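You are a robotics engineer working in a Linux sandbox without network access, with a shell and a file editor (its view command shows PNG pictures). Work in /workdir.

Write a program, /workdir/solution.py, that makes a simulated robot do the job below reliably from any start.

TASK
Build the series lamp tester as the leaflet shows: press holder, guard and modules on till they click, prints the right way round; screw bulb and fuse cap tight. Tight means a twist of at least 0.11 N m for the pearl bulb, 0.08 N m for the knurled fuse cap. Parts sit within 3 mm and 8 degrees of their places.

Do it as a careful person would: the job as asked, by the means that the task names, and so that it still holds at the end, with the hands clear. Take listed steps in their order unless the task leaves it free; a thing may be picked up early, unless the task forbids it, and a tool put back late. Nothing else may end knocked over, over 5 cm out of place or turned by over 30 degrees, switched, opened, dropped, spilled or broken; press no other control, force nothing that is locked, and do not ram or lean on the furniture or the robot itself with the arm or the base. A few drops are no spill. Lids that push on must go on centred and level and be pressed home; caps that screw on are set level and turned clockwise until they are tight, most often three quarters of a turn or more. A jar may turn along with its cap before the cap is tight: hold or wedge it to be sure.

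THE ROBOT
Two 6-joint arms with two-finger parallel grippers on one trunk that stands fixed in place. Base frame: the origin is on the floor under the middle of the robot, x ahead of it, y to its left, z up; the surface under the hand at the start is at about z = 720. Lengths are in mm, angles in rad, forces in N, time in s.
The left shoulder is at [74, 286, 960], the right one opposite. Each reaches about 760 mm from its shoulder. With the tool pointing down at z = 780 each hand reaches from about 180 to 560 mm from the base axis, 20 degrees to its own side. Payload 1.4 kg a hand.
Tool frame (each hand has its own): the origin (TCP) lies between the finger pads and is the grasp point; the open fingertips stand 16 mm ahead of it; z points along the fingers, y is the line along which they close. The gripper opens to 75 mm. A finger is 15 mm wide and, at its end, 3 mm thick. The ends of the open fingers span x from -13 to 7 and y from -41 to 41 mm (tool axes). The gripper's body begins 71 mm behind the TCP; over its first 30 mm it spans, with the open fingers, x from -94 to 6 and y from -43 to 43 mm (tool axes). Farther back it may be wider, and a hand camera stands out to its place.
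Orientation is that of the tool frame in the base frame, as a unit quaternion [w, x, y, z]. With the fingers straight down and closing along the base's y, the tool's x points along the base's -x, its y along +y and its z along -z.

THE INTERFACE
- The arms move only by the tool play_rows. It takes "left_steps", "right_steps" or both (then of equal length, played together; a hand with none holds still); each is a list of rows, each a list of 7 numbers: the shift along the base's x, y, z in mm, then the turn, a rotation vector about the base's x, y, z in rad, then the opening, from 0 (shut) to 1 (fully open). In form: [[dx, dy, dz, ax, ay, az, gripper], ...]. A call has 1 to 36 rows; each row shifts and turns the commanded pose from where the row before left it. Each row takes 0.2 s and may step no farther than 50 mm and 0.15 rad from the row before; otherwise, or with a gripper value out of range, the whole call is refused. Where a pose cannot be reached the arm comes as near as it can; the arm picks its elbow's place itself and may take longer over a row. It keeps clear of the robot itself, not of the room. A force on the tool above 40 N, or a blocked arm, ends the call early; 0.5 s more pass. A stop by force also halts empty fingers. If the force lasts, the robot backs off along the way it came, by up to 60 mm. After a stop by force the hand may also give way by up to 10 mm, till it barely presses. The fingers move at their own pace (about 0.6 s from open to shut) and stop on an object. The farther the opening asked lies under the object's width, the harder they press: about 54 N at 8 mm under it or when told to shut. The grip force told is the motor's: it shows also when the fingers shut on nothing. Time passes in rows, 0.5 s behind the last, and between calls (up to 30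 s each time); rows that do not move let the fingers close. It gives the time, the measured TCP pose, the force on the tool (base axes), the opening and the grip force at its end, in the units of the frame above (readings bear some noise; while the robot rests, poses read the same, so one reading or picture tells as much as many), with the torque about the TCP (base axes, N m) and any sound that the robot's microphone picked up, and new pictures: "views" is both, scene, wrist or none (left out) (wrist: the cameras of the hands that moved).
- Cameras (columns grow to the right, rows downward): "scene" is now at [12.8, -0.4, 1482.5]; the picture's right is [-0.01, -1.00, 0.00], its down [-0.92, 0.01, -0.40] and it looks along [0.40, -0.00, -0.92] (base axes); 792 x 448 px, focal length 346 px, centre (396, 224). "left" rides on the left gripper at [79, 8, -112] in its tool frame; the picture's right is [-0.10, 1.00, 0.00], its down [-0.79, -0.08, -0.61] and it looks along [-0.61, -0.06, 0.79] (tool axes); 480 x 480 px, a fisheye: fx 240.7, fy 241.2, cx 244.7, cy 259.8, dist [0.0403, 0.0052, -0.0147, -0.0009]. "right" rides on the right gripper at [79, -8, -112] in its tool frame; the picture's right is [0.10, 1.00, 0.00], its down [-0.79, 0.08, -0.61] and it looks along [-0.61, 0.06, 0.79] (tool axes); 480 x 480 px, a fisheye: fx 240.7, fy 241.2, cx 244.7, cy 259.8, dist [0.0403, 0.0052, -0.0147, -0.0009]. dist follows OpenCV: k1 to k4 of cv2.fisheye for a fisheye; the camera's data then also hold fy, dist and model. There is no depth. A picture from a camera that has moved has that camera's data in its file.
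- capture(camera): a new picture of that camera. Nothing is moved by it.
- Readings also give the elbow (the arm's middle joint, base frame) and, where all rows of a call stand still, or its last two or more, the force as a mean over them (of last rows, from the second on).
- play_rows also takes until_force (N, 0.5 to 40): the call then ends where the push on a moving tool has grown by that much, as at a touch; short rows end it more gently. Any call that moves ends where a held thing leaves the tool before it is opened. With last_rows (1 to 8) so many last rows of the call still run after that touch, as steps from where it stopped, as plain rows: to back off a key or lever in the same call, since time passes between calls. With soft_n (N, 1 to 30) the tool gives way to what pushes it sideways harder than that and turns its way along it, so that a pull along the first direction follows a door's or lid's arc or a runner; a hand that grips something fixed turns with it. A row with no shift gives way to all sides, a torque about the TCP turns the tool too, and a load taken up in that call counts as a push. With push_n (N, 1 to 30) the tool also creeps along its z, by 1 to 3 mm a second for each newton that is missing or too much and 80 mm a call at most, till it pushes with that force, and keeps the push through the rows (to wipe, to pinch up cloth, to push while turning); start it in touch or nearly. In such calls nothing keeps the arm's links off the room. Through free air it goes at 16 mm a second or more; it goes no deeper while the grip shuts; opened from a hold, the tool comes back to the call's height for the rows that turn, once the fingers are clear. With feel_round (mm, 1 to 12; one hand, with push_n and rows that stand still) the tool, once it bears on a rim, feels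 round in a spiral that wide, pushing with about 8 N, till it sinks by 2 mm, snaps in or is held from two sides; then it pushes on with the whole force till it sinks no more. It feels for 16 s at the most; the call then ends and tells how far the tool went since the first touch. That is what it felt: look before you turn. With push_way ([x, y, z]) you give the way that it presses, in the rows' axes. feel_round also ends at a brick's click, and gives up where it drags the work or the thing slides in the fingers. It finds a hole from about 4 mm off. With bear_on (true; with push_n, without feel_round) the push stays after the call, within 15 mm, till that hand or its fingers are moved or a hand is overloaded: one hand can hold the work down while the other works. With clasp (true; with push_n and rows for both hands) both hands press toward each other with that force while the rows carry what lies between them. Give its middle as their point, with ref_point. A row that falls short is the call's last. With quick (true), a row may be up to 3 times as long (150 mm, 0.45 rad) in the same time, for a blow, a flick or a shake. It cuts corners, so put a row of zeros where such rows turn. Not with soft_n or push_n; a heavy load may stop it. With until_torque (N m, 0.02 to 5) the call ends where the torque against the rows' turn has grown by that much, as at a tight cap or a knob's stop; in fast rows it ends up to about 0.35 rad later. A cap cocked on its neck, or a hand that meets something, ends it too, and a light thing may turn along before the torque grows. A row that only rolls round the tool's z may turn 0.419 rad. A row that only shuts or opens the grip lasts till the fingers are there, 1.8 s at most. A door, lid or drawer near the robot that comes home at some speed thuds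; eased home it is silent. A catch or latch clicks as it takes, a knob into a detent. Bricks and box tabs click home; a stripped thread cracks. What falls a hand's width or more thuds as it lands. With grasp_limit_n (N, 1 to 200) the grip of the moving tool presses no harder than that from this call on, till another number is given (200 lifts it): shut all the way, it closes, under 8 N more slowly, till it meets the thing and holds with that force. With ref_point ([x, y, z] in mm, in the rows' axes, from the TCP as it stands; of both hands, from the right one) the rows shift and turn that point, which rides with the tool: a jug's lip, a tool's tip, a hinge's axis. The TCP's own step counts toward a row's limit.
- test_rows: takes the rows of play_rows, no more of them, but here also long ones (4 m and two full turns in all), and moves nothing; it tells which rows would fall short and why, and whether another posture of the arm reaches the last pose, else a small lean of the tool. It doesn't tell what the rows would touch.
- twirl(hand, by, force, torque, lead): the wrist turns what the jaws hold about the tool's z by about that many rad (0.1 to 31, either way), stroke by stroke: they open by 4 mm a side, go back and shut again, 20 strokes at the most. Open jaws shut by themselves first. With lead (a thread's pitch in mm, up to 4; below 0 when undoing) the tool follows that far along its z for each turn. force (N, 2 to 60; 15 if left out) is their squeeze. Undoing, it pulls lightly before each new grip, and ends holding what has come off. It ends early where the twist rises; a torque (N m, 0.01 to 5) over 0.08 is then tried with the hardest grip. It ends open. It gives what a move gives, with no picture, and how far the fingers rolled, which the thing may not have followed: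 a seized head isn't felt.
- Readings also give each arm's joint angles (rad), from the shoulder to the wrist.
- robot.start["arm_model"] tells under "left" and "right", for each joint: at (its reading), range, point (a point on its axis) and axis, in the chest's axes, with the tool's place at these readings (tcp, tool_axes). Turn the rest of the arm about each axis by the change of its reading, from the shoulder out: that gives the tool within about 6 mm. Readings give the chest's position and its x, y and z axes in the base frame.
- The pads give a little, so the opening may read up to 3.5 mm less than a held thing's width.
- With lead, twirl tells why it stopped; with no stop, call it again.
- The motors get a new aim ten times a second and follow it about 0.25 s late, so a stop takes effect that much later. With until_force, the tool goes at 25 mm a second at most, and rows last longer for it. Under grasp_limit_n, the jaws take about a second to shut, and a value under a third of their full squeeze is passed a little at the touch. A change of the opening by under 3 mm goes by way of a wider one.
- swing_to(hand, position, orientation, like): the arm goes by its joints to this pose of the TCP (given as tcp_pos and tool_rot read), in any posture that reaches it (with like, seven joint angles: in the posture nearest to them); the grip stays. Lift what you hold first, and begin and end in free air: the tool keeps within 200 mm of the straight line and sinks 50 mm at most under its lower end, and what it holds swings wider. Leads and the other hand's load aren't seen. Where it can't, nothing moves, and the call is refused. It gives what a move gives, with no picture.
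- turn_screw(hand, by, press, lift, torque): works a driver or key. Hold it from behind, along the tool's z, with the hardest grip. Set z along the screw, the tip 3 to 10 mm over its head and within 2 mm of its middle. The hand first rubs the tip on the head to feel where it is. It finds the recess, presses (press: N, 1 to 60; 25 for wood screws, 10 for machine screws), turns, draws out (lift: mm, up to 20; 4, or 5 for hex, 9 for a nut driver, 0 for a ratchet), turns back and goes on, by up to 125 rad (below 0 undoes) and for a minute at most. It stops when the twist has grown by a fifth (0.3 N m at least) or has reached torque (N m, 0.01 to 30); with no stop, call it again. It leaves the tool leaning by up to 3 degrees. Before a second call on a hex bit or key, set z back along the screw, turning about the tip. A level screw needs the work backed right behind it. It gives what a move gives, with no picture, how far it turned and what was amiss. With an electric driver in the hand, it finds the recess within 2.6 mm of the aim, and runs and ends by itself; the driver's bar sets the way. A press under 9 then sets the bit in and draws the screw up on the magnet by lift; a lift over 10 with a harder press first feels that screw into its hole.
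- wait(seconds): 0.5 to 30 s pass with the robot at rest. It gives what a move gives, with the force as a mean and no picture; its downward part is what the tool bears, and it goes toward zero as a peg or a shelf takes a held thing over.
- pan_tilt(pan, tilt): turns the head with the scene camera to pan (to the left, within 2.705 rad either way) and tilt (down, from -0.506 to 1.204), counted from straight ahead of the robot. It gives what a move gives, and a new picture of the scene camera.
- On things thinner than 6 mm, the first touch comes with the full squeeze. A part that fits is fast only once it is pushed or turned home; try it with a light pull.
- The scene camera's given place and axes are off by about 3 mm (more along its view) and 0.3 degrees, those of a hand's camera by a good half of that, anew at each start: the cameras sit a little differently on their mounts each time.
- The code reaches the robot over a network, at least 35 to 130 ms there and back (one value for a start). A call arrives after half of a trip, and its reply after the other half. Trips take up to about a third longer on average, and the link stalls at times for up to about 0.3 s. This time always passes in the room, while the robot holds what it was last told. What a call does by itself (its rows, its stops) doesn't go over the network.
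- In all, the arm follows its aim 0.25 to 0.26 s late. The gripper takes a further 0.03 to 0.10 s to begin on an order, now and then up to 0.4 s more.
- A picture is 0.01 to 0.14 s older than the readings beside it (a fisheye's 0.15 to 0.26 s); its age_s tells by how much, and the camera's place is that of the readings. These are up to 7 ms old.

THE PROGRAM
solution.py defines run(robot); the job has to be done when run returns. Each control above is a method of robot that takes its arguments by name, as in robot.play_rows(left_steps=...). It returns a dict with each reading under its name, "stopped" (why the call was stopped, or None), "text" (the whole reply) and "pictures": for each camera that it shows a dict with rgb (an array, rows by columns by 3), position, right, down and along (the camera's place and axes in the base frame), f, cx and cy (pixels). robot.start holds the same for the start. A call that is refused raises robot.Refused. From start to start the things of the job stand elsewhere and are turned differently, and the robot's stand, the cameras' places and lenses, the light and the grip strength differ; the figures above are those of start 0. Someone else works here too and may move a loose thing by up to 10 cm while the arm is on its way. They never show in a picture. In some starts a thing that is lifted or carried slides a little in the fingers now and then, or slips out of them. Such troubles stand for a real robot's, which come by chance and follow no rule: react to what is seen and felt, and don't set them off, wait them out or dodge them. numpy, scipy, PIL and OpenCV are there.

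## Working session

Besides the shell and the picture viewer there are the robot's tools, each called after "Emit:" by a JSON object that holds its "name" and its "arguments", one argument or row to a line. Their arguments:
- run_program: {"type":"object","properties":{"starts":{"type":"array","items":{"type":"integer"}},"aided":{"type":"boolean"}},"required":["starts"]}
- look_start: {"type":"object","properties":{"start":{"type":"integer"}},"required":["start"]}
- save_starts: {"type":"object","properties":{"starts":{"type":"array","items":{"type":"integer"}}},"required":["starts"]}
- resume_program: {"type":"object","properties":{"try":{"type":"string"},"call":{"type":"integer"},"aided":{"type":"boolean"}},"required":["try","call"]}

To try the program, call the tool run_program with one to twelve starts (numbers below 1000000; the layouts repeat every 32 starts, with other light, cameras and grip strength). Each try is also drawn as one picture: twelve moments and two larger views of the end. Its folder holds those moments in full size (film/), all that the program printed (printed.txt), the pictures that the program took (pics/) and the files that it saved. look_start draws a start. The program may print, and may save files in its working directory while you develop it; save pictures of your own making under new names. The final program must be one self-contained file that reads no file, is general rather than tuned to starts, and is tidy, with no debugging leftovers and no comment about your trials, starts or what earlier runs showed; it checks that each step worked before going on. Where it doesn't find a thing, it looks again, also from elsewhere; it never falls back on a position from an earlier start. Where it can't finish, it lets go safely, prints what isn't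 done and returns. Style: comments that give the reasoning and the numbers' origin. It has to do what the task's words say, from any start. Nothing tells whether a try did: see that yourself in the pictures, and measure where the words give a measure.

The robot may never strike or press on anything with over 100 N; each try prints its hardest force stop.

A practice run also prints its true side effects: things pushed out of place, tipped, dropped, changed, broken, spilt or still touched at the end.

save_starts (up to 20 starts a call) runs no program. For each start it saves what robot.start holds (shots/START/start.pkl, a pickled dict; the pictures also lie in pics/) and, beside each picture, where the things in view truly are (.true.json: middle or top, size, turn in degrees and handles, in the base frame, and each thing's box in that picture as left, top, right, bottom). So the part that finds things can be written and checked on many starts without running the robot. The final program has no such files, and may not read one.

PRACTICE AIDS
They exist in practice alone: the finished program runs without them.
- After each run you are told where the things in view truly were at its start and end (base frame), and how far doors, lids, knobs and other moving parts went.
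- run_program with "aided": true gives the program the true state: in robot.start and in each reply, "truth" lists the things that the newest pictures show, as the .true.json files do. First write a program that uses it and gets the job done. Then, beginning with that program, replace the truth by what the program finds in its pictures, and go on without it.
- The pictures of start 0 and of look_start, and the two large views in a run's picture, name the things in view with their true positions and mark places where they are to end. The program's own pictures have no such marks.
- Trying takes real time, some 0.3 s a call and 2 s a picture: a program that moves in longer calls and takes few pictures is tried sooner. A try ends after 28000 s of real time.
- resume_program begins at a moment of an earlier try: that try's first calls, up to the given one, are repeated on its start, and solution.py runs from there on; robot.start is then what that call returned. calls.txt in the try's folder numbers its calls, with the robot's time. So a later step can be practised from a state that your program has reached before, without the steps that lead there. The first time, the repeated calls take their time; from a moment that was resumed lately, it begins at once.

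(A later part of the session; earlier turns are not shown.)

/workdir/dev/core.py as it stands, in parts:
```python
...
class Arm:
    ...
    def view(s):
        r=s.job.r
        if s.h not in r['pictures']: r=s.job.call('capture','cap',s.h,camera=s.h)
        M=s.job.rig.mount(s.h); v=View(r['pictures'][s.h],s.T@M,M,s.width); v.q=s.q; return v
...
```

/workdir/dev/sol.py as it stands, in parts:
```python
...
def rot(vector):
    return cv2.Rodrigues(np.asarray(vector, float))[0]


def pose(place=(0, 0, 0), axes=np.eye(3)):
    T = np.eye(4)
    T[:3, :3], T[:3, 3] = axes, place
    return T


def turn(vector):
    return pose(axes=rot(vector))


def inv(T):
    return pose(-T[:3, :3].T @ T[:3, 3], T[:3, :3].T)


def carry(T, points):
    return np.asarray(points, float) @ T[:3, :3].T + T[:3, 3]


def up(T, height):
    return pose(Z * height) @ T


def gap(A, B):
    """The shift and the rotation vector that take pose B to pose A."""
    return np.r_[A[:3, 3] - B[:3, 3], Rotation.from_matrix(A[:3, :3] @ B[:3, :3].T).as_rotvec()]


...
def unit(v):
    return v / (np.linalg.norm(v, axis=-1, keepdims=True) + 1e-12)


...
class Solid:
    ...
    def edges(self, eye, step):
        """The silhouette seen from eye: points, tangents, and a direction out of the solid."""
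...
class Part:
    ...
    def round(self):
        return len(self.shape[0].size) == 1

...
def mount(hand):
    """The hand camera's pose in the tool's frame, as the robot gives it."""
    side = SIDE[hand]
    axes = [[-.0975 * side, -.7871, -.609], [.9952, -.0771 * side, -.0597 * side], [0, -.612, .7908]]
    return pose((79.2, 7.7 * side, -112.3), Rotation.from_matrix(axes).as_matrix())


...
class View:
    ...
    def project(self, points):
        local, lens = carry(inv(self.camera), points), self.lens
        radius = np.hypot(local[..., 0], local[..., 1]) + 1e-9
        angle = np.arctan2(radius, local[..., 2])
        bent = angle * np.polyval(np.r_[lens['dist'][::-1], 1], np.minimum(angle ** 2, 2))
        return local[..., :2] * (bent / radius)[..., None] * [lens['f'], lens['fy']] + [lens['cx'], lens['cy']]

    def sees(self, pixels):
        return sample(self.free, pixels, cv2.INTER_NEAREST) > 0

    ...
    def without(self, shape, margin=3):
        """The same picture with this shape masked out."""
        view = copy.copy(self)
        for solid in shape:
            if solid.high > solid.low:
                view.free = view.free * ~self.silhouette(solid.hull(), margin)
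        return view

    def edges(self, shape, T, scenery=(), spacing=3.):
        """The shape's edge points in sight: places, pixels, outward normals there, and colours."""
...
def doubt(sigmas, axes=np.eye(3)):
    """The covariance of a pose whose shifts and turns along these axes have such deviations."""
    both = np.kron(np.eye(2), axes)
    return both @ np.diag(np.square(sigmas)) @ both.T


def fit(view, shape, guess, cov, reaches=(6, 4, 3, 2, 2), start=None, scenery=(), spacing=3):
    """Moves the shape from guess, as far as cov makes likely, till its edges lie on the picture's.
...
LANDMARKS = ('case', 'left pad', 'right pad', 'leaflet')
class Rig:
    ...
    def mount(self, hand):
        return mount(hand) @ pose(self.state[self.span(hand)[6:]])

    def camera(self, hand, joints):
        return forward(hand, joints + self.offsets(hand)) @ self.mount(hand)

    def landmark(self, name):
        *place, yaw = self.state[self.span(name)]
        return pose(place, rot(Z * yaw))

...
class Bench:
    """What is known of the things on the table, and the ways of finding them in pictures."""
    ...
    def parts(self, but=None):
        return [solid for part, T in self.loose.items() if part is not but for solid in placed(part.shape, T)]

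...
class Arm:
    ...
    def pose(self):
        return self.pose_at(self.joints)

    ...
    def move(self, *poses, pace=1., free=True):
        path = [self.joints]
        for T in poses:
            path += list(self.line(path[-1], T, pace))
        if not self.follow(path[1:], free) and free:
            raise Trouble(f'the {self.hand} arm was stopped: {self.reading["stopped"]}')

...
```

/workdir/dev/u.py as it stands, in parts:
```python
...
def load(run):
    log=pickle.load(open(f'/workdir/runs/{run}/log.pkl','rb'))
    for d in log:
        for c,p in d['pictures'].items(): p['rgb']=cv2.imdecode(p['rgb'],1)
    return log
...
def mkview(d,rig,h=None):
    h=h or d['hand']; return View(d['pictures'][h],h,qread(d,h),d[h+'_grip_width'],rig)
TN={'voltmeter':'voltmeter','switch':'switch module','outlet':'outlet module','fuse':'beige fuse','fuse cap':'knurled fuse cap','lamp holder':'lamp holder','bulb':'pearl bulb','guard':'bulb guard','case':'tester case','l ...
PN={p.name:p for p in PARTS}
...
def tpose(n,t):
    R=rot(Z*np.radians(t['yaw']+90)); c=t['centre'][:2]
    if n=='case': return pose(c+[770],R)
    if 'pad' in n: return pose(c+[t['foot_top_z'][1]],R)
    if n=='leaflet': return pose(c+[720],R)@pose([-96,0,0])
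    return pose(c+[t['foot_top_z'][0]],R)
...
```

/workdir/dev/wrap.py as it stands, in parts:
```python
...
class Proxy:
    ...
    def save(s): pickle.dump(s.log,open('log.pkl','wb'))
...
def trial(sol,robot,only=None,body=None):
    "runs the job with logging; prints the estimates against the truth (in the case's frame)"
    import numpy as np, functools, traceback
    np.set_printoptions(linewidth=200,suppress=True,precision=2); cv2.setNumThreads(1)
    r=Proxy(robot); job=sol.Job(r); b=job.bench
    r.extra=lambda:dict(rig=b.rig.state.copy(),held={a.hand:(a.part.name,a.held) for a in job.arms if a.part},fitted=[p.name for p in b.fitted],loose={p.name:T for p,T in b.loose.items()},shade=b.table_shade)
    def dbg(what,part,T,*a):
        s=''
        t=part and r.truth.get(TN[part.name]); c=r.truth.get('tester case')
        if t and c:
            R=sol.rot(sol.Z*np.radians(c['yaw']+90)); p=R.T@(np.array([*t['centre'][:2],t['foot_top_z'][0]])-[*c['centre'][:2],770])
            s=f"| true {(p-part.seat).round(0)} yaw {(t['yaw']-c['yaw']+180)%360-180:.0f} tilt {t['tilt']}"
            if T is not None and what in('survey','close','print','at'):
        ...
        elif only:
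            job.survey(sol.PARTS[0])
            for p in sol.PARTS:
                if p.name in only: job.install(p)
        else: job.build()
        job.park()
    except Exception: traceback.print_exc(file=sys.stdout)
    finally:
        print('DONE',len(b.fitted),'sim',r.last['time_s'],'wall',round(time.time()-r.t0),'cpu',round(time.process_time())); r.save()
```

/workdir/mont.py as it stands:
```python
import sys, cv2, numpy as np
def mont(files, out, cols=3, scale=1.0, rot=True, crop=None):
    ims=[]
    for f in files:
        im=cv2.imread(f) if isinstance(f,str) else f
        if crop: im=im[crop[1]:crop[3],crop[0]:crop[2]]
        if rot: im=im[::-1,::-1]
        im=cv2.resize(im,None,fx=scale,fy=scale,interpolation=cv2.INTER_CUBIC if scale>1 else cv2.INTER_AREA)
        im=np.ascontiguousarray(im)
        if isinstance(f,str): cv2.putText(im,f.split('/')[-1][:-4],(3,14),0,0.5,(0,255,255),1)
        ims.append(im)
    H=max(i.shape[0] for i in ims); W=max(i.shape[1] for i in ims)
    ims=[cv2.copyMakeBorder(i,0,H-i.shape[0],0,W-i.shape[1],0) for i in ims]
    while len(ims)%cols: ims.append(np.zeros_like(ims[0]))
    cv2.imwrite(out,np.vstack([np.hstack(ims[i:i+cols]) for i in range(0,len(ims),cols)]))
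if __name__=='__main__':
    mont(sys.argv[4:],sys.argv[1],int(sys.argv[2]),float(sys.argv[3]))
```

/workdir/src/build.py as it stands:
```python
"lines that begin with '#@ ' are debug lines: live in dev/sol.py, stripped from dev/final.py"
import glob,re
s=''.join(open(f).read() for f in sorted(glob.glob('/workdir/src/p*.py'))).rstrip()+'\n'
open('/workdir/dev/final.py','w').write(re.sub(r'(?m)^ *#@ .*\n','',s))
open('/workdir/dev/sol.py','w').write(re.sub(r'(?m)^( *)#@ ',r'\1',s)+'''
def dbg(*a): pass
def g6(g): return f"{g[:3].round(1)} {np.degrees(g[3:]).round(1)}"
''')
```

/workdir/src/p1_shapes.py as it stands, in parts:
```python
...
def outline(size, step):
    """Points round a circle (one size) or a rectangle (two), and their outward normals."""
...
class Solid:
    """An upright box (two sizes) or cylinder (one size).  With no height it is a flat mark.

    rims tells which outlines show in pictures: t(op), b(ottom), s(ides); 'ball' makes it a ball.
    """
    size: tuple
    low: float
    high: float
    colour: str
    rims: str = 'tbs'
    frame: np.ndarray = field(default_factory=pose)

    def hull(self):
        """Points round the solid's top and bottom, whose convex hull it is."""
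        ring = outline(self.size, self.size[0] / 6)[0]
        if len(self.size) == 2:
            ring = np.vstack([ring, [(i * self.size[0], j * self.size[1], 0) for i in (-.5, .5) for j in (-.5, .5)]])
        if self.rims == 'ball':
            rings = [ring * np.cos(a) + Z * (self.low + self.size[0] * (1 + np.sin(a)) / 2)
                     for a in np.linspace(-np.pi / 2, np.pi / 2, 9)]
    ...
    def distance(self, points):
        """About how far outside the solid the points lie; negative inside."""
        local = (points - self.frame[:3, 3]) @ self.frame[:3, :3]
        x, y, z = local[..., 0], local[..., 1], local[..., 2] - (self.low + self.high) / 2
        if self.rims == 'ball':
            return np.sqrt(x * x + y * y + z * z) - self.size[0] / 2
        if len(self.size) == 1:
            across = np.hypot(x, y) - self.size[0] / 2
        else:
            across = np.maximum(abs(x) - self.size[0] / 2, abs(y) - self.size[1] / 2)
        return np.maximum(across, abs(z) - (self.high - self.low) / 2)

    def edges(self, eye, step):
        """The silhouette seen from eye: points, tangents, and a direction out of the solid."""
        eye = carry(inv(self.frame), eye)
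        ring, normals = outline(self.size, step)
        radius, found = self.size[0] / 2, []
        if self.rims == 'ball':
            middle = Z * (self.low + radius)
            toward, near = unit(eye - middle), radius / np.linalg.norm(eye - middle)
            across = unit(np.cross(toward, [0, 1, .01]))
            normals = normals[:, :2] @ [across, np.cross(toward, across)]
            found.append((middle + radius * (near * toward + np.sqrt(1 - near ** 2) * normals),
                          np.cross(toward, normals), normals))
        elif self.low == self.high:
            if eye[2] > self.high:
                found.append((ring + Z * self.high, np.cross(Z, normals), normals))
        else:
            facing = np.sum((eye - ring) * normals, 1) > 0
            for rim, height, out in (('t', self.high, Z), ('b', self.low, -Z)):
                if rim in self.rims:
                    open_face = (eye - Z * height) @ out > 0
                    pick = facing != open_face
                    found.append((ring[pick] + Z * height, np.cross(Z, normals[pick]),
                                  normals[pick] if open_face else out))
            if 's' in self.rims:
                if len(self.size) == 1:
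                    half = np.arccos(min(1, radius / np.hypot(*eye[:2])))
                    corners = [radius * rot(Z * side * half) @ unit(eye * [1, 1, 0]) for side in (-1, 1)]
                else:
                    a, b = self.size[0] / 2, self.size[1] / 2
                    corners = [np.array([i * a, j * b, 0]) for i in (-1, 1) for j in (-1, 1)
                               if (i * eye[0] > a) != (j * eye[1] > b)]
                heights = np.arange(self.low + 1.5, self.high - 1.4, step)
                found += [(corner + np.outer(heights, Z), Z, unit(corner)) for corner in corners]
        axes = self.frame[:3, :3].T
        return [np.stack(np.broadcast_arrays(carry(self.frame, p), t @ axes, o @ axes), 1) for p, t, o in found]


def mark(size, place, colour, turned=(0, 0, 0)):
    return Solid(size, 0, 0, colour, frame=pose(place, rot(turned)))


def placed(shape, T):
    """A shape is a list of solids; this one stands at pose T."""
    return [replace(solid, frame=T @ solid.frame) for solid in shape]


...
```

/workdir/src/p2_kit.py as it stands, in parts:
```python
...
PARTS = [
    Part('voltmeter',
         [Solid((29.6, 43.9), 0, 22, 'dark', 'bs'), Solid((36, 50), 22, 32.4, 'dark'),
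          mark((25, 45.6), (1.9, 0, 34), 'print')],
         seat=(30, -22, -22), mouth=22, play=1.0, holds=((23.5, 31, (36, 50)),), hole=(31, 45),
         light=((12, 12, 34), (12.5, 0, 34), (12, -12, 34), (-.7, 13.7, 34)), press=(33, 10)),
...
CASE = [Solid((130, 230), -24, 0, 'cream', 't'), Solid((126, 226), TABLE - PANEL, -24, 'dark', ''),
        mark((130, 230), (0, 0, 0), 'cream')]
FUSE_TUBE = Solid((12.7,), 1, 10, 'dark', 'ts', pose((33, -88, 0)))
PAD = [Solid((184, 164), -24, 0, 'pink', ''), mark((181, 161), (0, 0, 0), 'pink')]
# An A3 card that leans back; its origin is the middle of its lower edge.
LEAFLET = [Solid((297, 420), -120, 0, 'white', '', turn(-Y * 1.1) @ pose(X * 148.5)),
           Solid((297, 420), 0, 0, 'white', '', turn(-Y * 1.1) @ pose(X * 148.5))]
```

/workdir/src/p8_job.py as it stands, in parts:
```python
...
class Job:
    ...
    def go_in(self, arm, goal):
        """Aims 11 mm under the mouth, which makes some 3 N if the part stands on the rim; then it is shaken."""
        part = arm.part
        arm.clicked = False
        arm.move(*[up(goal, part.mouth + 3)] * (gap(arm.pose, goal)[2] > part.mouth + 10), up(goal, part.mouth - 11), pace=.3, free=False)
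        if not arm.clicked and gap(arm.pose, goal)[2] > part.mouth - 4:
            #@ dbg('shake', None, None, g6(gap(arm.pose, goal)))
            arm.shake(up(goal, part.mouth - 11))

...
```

```bash
cd /workdir/dev && python3 - <<'EOF'
s=open('wrap.py').read()
s=s.replace("    r=Proxy(robot); job","    out=sys.stdout; sys.stdout=open('dbg.txt','w',buffering=1)\n    r=Proxy(robot); job")
s=s.replace("round(time.process_time())); r.save()","round(time.process_time())); r.save()\n        sys.stdout=out; print('fitted',len(b.fitted))")
open('wrap.py','w').write(s)
s=open('u.py').read()
s+='''
def restore(d):
    "bench and view of a logged picture"
    b=Bench(); b.rig.state=d['rig'].copy(); b.rig.cov=b.rig.cov*.01; b.found=list(LANDMARKS); b.table_shade=d['shade']
    b.fitted=[PN[n] for n in d['fitted']]; b.loose={PN[n]:T for n,T in d['loose'].items()}
    return b,mkview(d,b.rig)
def crop(view,items,scale=5,r=55,g=.6,at=None):
    c=view.project(carry(items[0][1],Z*16) if at is None else at); M=np.array([[scale,0,(r-c[0])*scale],[0,scale,(r-c[1])*scale]])
    im=cv2.warpAffine((255*(view.lens['rgb'][...,::-1]/255.)**g).astype(np.uint8),M,(2*r*scale,2*r*scale),flags=cv2.INTER_CUBIC)
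    for shape,T in items:
        p=view.edges(shape,T)[1]
        for q,m in zip(p,view.sees(p)):
            if np.all(abs(q)<2000): cv2.circle(im,tuple(int(a) for a in np.round((M@[*q,1])*16)),14,(0,255,255) if m else (255,0,0),-1,cv2.LINE_AA,4)
    return im
'''
open('u.py','w').write(s)
EOF
export OPENBLAS_NUM_THREADS=1; cat > t.py <<'EOF'
from u import *
ims=[]; p=PN['voltmeter']
for run,ks in (('015_start1',(21,24,39)),('015_start9',(22,25,37))):
    log=load(run)
    for k in ks:
        d=log[k]; b,v=restore(d); e=log[min(k+1,len(log)-1)]
        T=e['loose'].get('voltmeter') if not d['held'] else v.camera@inv(b.rig.mount(d['hand']))@d['held'][d['hand']][1]
        ims.append(crop(v,[(p.shape,T)],4,62))
mont(ims,'/workdir/v/a.png',3,1)
EOF
python3 t.py
```

```text
(no output)
```

View /workdir/v/a.png

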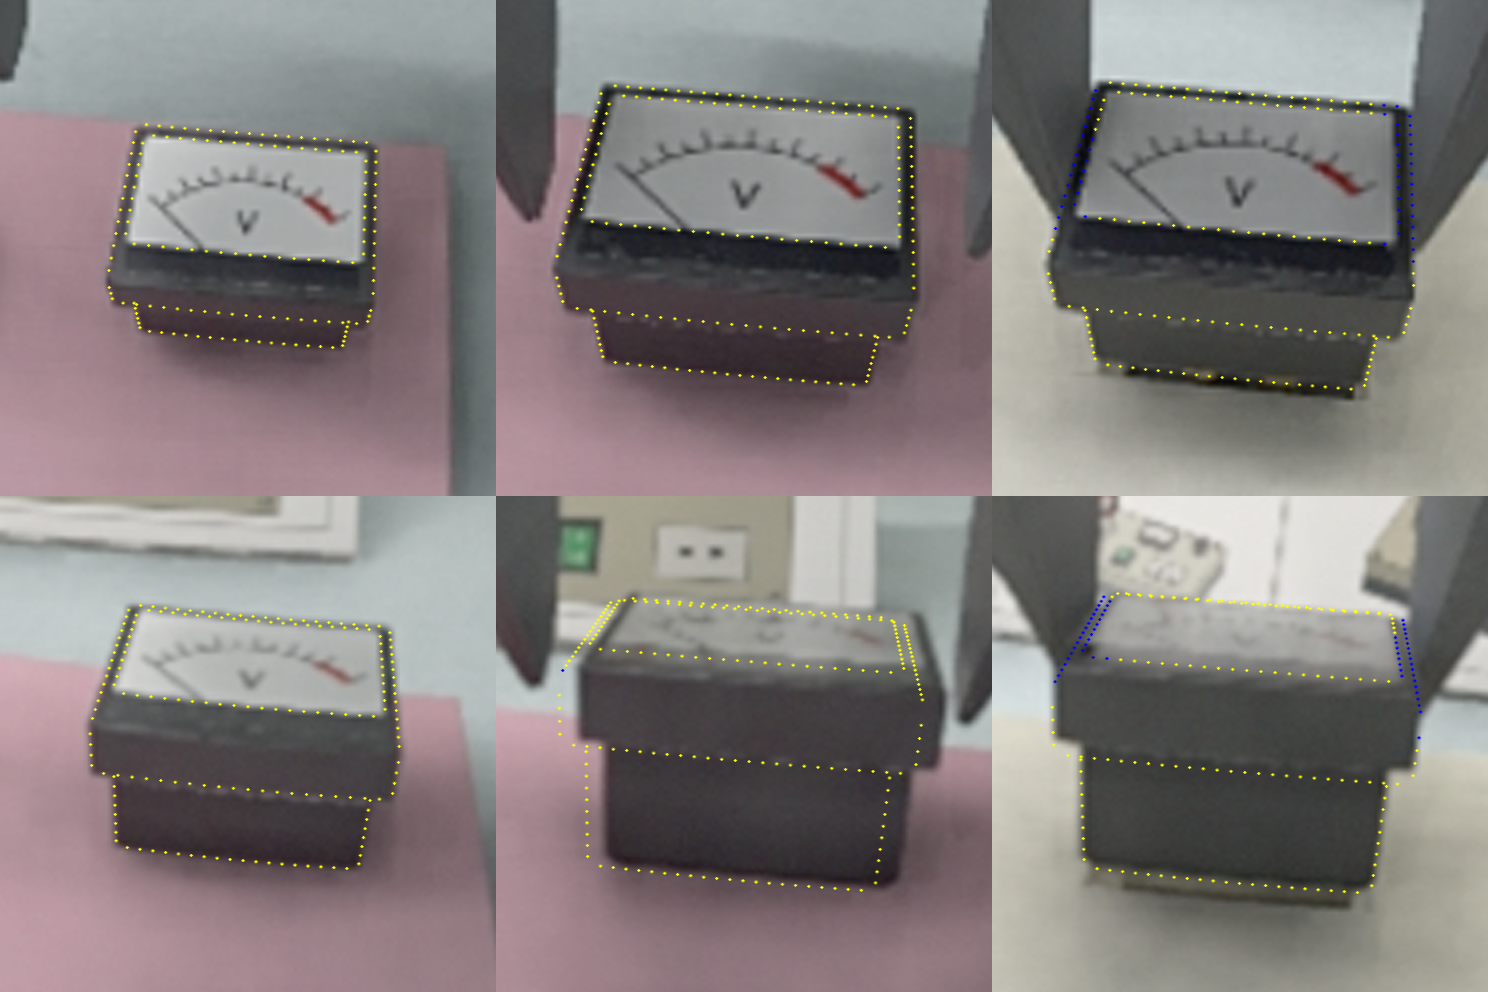

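```bash
cd /workdir && python3 - <<'EOF'
s=open('src/p1_shapes.py').read()
s=s.replace('''    rims tells which outlines show in pictures: t(op), b(ottom), s(ides); 'ball' makes it a ball.
    """''','''    rims tells which outlines show in pictures: t(op), b(ottom), s(ides); 'ball' makes it a ball.
    Its edges are rounded with the radius bevel.
    """''')
s=s.replace("    rims: str = 'tbs'\n","    rims: str = 'tbs'\n    bevel: float = 0.\n")
s=s.replace('''        if len(self.size) == 1:
            across = np.hypot(x, y) - self.size[0] / 2
        else:
            across = np.maximum(abs(x) - self.size[0] / 2, abs(y) - self.size[1] / 2)
        return np.maximum(across, abs(z) - (self.high - self.low) / 2)
''','''        beyond = [abs(z) - (self.high - self.low) / 2]
        beyond += [np.hypot(x, y) - self.size[0] / 2] if len(self.size) == 1 else [abs(x) - self.size[0] / 2, abs(y) - self.size[1] / 2]
        if self.bevel:
            return np.sqrt(sum(np.maximum(b + self.bevel, 0) ** 2 for b in beyond)) - self.bevel
        return np.max(beyond, 0)
''')
a=s.index("    def edges(self, eye, step):"); b=s.index("def mark(")
s=s[:a]+'''    def edges(self, eye, step):
        """The silhouette seen from eye: runs of points, each with its tangent and a direction out of the solid."""
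        eye = carry(inv(self.frame), eye)
        size = tuple(length - 2 * self.bevel for length in self.size)       # the core that the bevel is wrapped round
        low, high, radius = self.low + self.bevel, self.high - self.bevel, size[0] / 2
        ring, normals = outline(size, step)
        found = []
        if self.rims == 'ball':
            middle = Z * (low + radius)
            toward, near = unit(eye - middle), radius / np.linalg.norm(eye - middle)
            across = unit(np.cross(toward, [0, 1, .01]))
            normals = normals[:, :2] @ [across, np.cross(toward, across)]
            found.append((middle + radius * (near * toward + np.sqrt(1 - near ** 2) * normals),
                          np.cross(toward, normals), normals))
        elif self.low == self.high:
            if eye[2] > high:
                found.append((ring + Z * high, np.cross(Z, normals), normals))
        else:
            facing = np.sum((eye - ring) * normals, 1) > 0
            for rim, height, out in (('t', high, Z), ('b', low, -Z)):
                if rim in self.rims:
                    pick = facing != ((eye - Z * height) @ out > 0)
                    found.append((ring[pick] + Z * height, np.cross(Z, normals[pick]), normals[pick] + out))
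            if 's' in self.rims:
                if len(size) == 1:
                    half = np.arccos(min(1, radius / np.hypot(*eye[:2])))
                    corners = [radius * rot(Z * side * half) @ unit(eye * [1, 1, 0]) for side in (-1, 1)]
                else:
                    a, b = size[0] / 2, size[1] / 2
                    corners = [np.array([i * a, j * b, 0]) for i in (-1, 1) for j in (-1, 1)
                               if (i * eye[0] > a) != (j * eye[1] > b)]
                heights = np.arange(low + 1, high - .9, step)
                found += [(corner + np.outer(heights, Z), Z, unit(corner)) for corner in corners]
        runs = []
        for points, tangents, outward in found:
            across = unit(np.cross(tangents, points - eye))
            across *= np.sign(np.sum(across * outward, -1, keepdims=True))
            run = np.stack(np.broadcast_arrays(points + self.bevel * across, tangents, across), 1) @ self.frame[:3, :3].T
            run[:, 0] += self.frame[:3, 3]
            runs.append(run)
        return runs


'''+s[b:]
open('src/p1_shapes.py','w').write(s)
s=open('src/p2_kit.py').read()
s=s.replace("'ts', pose((33, -88, 0)))","'ts', frame=pose((33, -88, 0)))").replace("'', turn(-Y * 1.1)","'', frame=turn(-Y * 1.1)")
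open('src/p2_kit.py','w').write(s)
s=open('src/p8_job.py').read()
s=s.replace("""        arm.move(*[up(goal, part.mouth + 3)] * (gap(arm.pose, goal)[2] > part.mouth + 10), up(goal, part.mouth - 11), pace=.3, free=False)
""","""        arm.move(up(goal, part.mouth - 11), pace=.3, free=False)
""")
open('src/p8_job.py','w').write(s)
EOF
python3 src/build.py; cd dev; cat > ds.py <<'EOF'
"calibration set: close-ups of upright parts with their true poses"
from u import *
import os
def samples(run):
    log=load(run); out=[]; tr={}; last={}
    for k,d in enumerate(log):
        now={t['name']:t for t in d.get('truth') or []}; tr.update(now)
        if not d['pictures'] or 'tester case' not in tr or d['hand'] not in d['pictures']: continue
        if d['tag'] in('down','push','turn') or 'rig' not in d: continue
        b=Bench(); x=d['rig']; b.found=['case']
        if len(x)==21:
            b.rig.state[:18]=x[:18]; b.rig.state[18:22]=x[18],x[19],770,x[20]
        else: b.rig.state=x.copy()
        if b.rig.state[18]<300: continue
        b.rig.cov*=.002
        for h in d['pictures']:
            v=mkview(d,b.rig,h); C=tpose('case',tr['tester case'])
            P={p:inv(C)@tpose(p.name,now[TN[p.name]]) for p in PARTS if TN[p.name] in now}
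            b.loose={p:b.rig.landmark('case')@T for p,T in P.items()}
            want=[p for p,T in b.loose.items() if now[TN[p.name]]['tilt']==0 and np.linalg.norm(T[:3,3]-v.camera[:3,3])<260 and v.sees(v.project(carry(T,p.middle))) ]
            want=[p for p in want if p not in last or np.linalg.norm(gap(inv(v.camera)@b.loose[p],last[p][0])[:3])>12 or abs(last[p][1]-b.loose[p][2,3])>8]
            if not want: continue
            c=fit(v.without(b.parts()),b.shape('case'),b.rig.landmark('case'),doubt([4,4,4,.01,.01,.01]),(6,4,3,2,2))
            exact=c.score>.85 and c.count>150; K=c.pose if exact else b.rig.landmark('case')
            for p in want:
                last[p]=inv(v.camera)@b.loose[p],b.loose[p][2,3]
                others=[s for q,T in P.items() if q is not p for s in placed(q.shape,K@T)]
                out.append(dict(run=run,k=k,tag=d['tag'],part=p.name,view=v,T=K@P[p],exact=exact,scenery=placed(CASE[:2]+[FUSE_TUBE],K)+others+([Solid((184,164),-24,0,'pink','',frame=K@pose(P[p][:3,3]*[1,1,0]-34*Z))] if p.name=='fuse' and P[p][2,3]<-35 else []),z=P[p][2,3]+770,width=d[h+'_grip_width']))
    for o in out: o['view'].rgb=None
    return out
def dataset():
    S=pickle.load(open('ds.pkl','rb'))
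    return S
def wake(s):
    v=s['view']
    if v.rgb is None: v.rgb=cv2.GaussianBlur(v.lens['rgb'].astype(np.float32),(0,0),.6)
    return v
if __name__=='__main__':
    from multiprocessing import Pool
    runs=[p.split('/')[-1] for pat in sys.argv[1:] for p in sorted(glob.glob('/workdir/runs/'+pat)) if os.path.exists(p+'/log.pkl')]
    S=sum(Pool(2).map(samples,runs,1),[]); pickle.dump(S,open('ds.pkl','wb'))
    for p in PARTS: print(p.name,sum(s['part']==p.name for s in S),sum(s['part']==p.name and s['exact'] for s in S))
    print({t['name']:t['size'] for d in load('014_start3') for t in d.get('truth') or []})
EOF
export OPENBLAS_NUM_THREADS=1; timeout 550 python3 ds.py '007_*' '011_*' '012_*' '015_*'; ls -la ds.pkl
```

```text
voltmeter 38 27
switch 48 36
outlet 38 25
fuse 49 42
fuse cap 27 21
lamp holder 27 14
bulb 35 26
guard 11 1
{'beige fuse': [6.0, 6.0, 32.0], 'voltmeter': [50.0, 36.0, 34.0], 'switch module': [26.0, 32.0, 35.0], 'outlet module': [50.0, 29.0, 31.0], 'knurled fuse cap': [22.0, 22.0, 22.0], 'lamp holder': [58.0, 58.0, 58.0], 'pearl bulb': [44.0, 44.0, 74.0], 'bulb guard': [56.0, 53.0, 101.0], 'module pad': [164.0, 184.0, 16.0], 'tester case': [230.0, 130.0, 60.0], 'lamp parts pad': [164.0, 184.0, 24.0], 'lamp tester leaflet': [420.0, 193.0, 265.0], 'opened induction cooker': [240.0, 270.0, 51.0]}
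-rw-r--r-- 1 agent agent 124342630 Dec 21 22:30 ds.pkl
```

```bash
cd /workdir/dev && export OPENBLAS_NUM_THREADS=1; cat > t.py <<'EOF'
from u import *
import json,collections
O=collections.defaultdict(dict)
for k in range(32):
    for f in glob.glob(f'/workdir/shots/{k}/pics/*.true.json'):
        d=json.load(open(f))
        for t in (d['things'] if isinstance(d,dict) else d):
            if t['name'] not in TN.values(): O[t['name']][k]=(t['centre'],t['size'])
    for r in glob.glob(f'/workdir/runs/01[34]_start{k}'):
        for d in pickle.load(open(r+'/log.pkl','rb')):
            for t in d.get('truth') or []:
                if t['name'] not in TN.values(): O[t['name']][k]=(t['centre'],t['size'])
for n,v in O.items(): print(n,list(v.values())[0][1],{k:[int(a) for a in c] for k,(c,s) in v.items()})
from ds import *
S=dataset(); ims=[]
for p in PARTS[1:]:
    L=[s for s in S if s['part']==p.name]; L.sort(key=lambda s:np.linalg.norm(s['T'][:3,3]-s['view'].camera[:3,3])); L=L[:len(L)*2//3]
    L.sort(key=lambda s:unit(s['T'][:3,3]-s['view'].camera[:3,3])[2])
    for s in (L[0],L[-1]):
        v=wake(s); r={'fuse':30,'fuse cap':30,'guard':90,'bulb':72,'lamp holder':72}.get(p.name,45)
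        ims.append(crop(v,[],360//(2*r) if 0 else int(180/r+.5),r,.55,carry(s['T'],p.middle)))
mont([cv2.resize(i,(360,360)) for i in ims],'/workdir/v/a.png',4,1)
EOF
python3 t.py
```

```text
opened induction cooker [240.0, 270.0, 51.0] {3: [590, 500, 580], 7: [640, 500, 580], 8: [590, 350, 580], 11: [690, 500, 580], 14: [590, 500, 580], 16: [590, 400, 580], 20: [590, 500, 580], 25: [590, 450, 580], 29: [640, 450, 580], 31: [590, 550, 580]}
```

View /workdir/v/a.png

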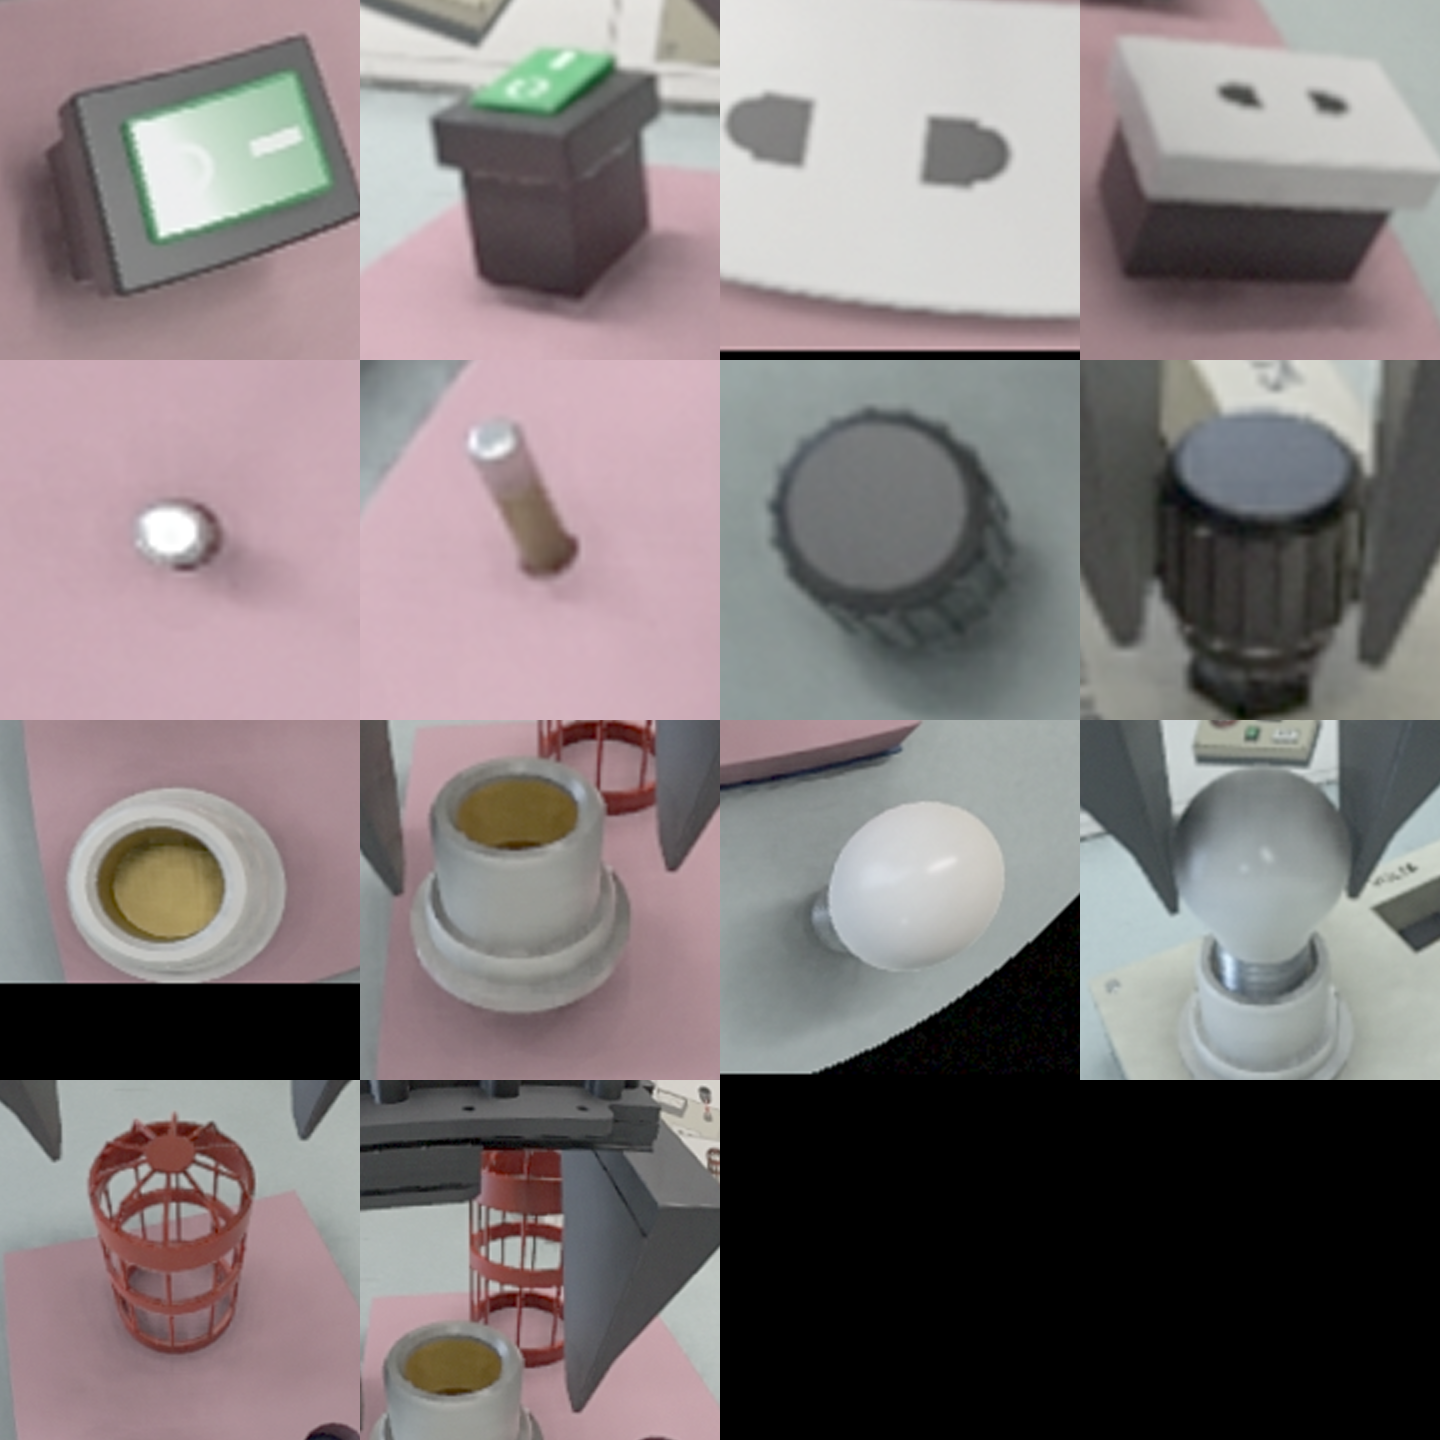

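```bash
cd /workdir && ls -la . src dev && wc -l src/*
```

```text
.:
total 60
drwxr-xr-x  9 agent agent 4096 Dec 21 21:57 .
drwxr-xr-x 22 root  root  4096 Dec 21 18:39 ..
drwxr-xr-x  3 agent agent 4096 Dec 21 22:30 dev
-rwxr-xr-x  1 agent agent  346 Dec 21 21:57 go.sh
-rw-r--r--  1 agent agent  842 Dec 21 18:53 kin.py
-rw-r--r--  1 agent agent  681 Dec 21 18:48 lay.py
-rw-r--r--  1 agent agent  918 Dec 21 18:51 mont.py
drwxr-xr-x  2 agent agent 4096 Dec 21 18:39 pics
drwxr-xr-x 54 agent agent 4096 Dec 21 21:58 runs
drwxr-xr-x 34 agent agent 4096 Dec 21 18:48 shots
-rw-r--r--  1 agent agent  150 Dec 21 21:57 solution.py
drwxr-xr-x  2 agent agent 4096 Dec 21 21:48 src
drwxr-xr-x  3 agent agent 4096 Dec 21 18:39 start0
drwxr-xr-x  2 agent agent 4096 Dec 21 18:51 v

dev:
total 122352
drwxr-xr-x 3 agent agent      4096 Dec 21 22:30 .
drwxr-xr-x 9 agent agent      4096 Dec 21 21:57 ..
drwxr-xr-x 2 agent agent      4096 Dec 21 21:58 __pycache__
-rw-r--r-- 1 agent agent       878 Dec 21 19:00 a1.py
-rw-r--r-- 1 agent agent      1169 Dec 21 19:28 a10.py
-rw-r--r-- 1 agent agent      3811 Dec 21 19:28 a11.py
-rw-r--r-- 1 agent agent      1352 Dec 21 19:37 a12.py
-rw-r--r-- 1 agent agent      1127 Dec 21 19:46 a13.py
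-rw-r--r-- 1 agent agent       843 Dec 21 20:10 a14.py
-rw-r--r-- 1 agent agent       484 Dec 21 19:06 a2.py
-rw-r--r-- 1 agent agent      1059 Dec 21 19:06 a3.py
-rw-r--r-- 1 agent agent      1267 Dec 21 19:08 a4.py
-rw-r--r-- 1 agent agent      3226 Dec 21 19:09 a5.py
-rw-r--r-- 1 agent agent      1367 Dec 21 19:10 a6.py
-rw-r--r-- 1 agent agent      1014 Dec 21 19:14 a7.py
-rw-r--r-- 1 agent agent      2518 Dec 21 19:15 a8.py
-rw-r--r-- 1 agent agent       792 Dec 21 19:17 a9.py
-rw-r--r-- 1 agent agent       264 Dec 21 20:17 b1.py
-rw-r--r-- 1 agent agent      1157 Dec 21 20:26 b2.py
-rw-r--r-- 1 agent agent       953 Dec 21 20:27 b3.py
-rw-r--r-- 1 agent agent      1358 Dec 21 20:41 b4.py
-rw-r--r-- 1 agent agent      2003 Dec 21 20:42 b5.py
-rw-r--r-- 1 agent agent      1004 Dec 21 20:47 b6.py
-rw-r--r-- 1 agent agent       331 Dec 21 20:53 b7.py
-rw-r--r-- 1 agent agent    176489 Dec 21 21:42 benches.pkl
-rw-r--r-- 1 agent agent      1682 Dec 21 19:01 bot.py
-rw-r--r-- 1 agent agent       809 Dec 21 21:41 c1.py
-rw-r--r-- 1 agent agent      1232 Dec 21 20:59 c2.py
-rw-r--r-- 1 agent agent       400 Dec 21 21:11 c3.py
-rw-r--r-- 1 agent agent      1138 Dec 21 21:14 c4.py
-rw-r--r-- 1 agent agent       457 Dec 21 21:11 c5.py
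-rw-r--r-- 1 agent agent      2025 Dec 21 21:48 c6.py
-rw-r--r-- 1 agent agent    224377 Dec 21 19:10 cal1.pkl
-rw-r--r-- 1 agent agent      5987 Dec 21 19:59 core.py
-rw-r--r-- 1 agent agent 124342630 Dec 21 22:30 ds.pkl
-rw-r--r-- 1 agent agent      2725 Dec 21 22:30 ds.py
-rw-r--r-- 1 agent agent      2592 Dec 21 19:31 exp.py
-rw-r--r-- 1 agent agent      5187 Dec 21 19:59 exp2.py
-rw-r--r-- 1 agent agent     75360 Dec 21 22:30 final.py
-rw-r--r-- 1 agent agent      2198 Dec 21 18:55 k.py
-rw-r--r-- 1 agent agent      2424 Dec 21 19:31 parts.py
-rw-r--r-- 1 agent agent    115541 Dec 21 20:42 rigs.pkl
-rw-r--r-- 1 agent agent      7737 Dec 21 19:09 see.py
-rw-r--r-- 1 agent agent     76700 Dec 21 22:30 sol.py
-rw-r--r-- 1 agent agent     76280 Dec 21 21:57 sol_s.py
-rw-r--r-- 1 agent agent      1231 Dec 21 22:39 t.py
-rw-r--r-- 1 agent agent      3422 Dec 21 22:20 u.py
-rw-r--r-- 1 agent agent      1454 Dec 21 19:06 v.py
-rw-r--r-- 1 agent agent      3684 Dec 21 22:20 wrap.py

src:
total 104
drwxr-xr-x 2 agent agent  4096 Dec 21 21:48 .
drwxr-xr-x 9 agent agent  4096 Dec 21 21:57 ..
-rw-r--r-- 1 agent agent   434 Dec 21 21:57 build.py
-rw-r--r-- 1 agent agent  4636 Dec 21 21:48 p0_head.py
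-rw-r--r-- 1 agent agent  6064 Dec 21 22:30 p1_shapes.py
-rw-r--r-- 1 agent agent  5692 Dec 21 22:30 p2_kit.py
-rw-r--r-- 1 agent agent 10111 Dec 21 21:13 p3_see.py
-rw-r--r-- 1 agent agent  3744 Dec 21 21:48 p4_rig.py
-rw-r--r-- 1 agent agent 13092 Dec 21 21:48 p5_bench.py
-rw-r--r-- 1 agent agent  7246 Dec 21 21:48 p6_arm.py
-rw-r--r-- 1 agent agent 10095 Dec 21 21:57 p7_plan.py
-rw-r--r-- 1 agent agent 15970 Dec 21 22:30 p8_job.py
    8 src/build.py
  137 src/p0_head.py
  127 src/p1_shapes.py
  102 src/p2_kit.py
  183 src/p3_see.py
   83 src/p4_rig.py
  216 src/p5_bench.py
  147 src/p6_arm.py
  173 src/p7_plan.py
  321 src/p8_job.py
 1497 total
```

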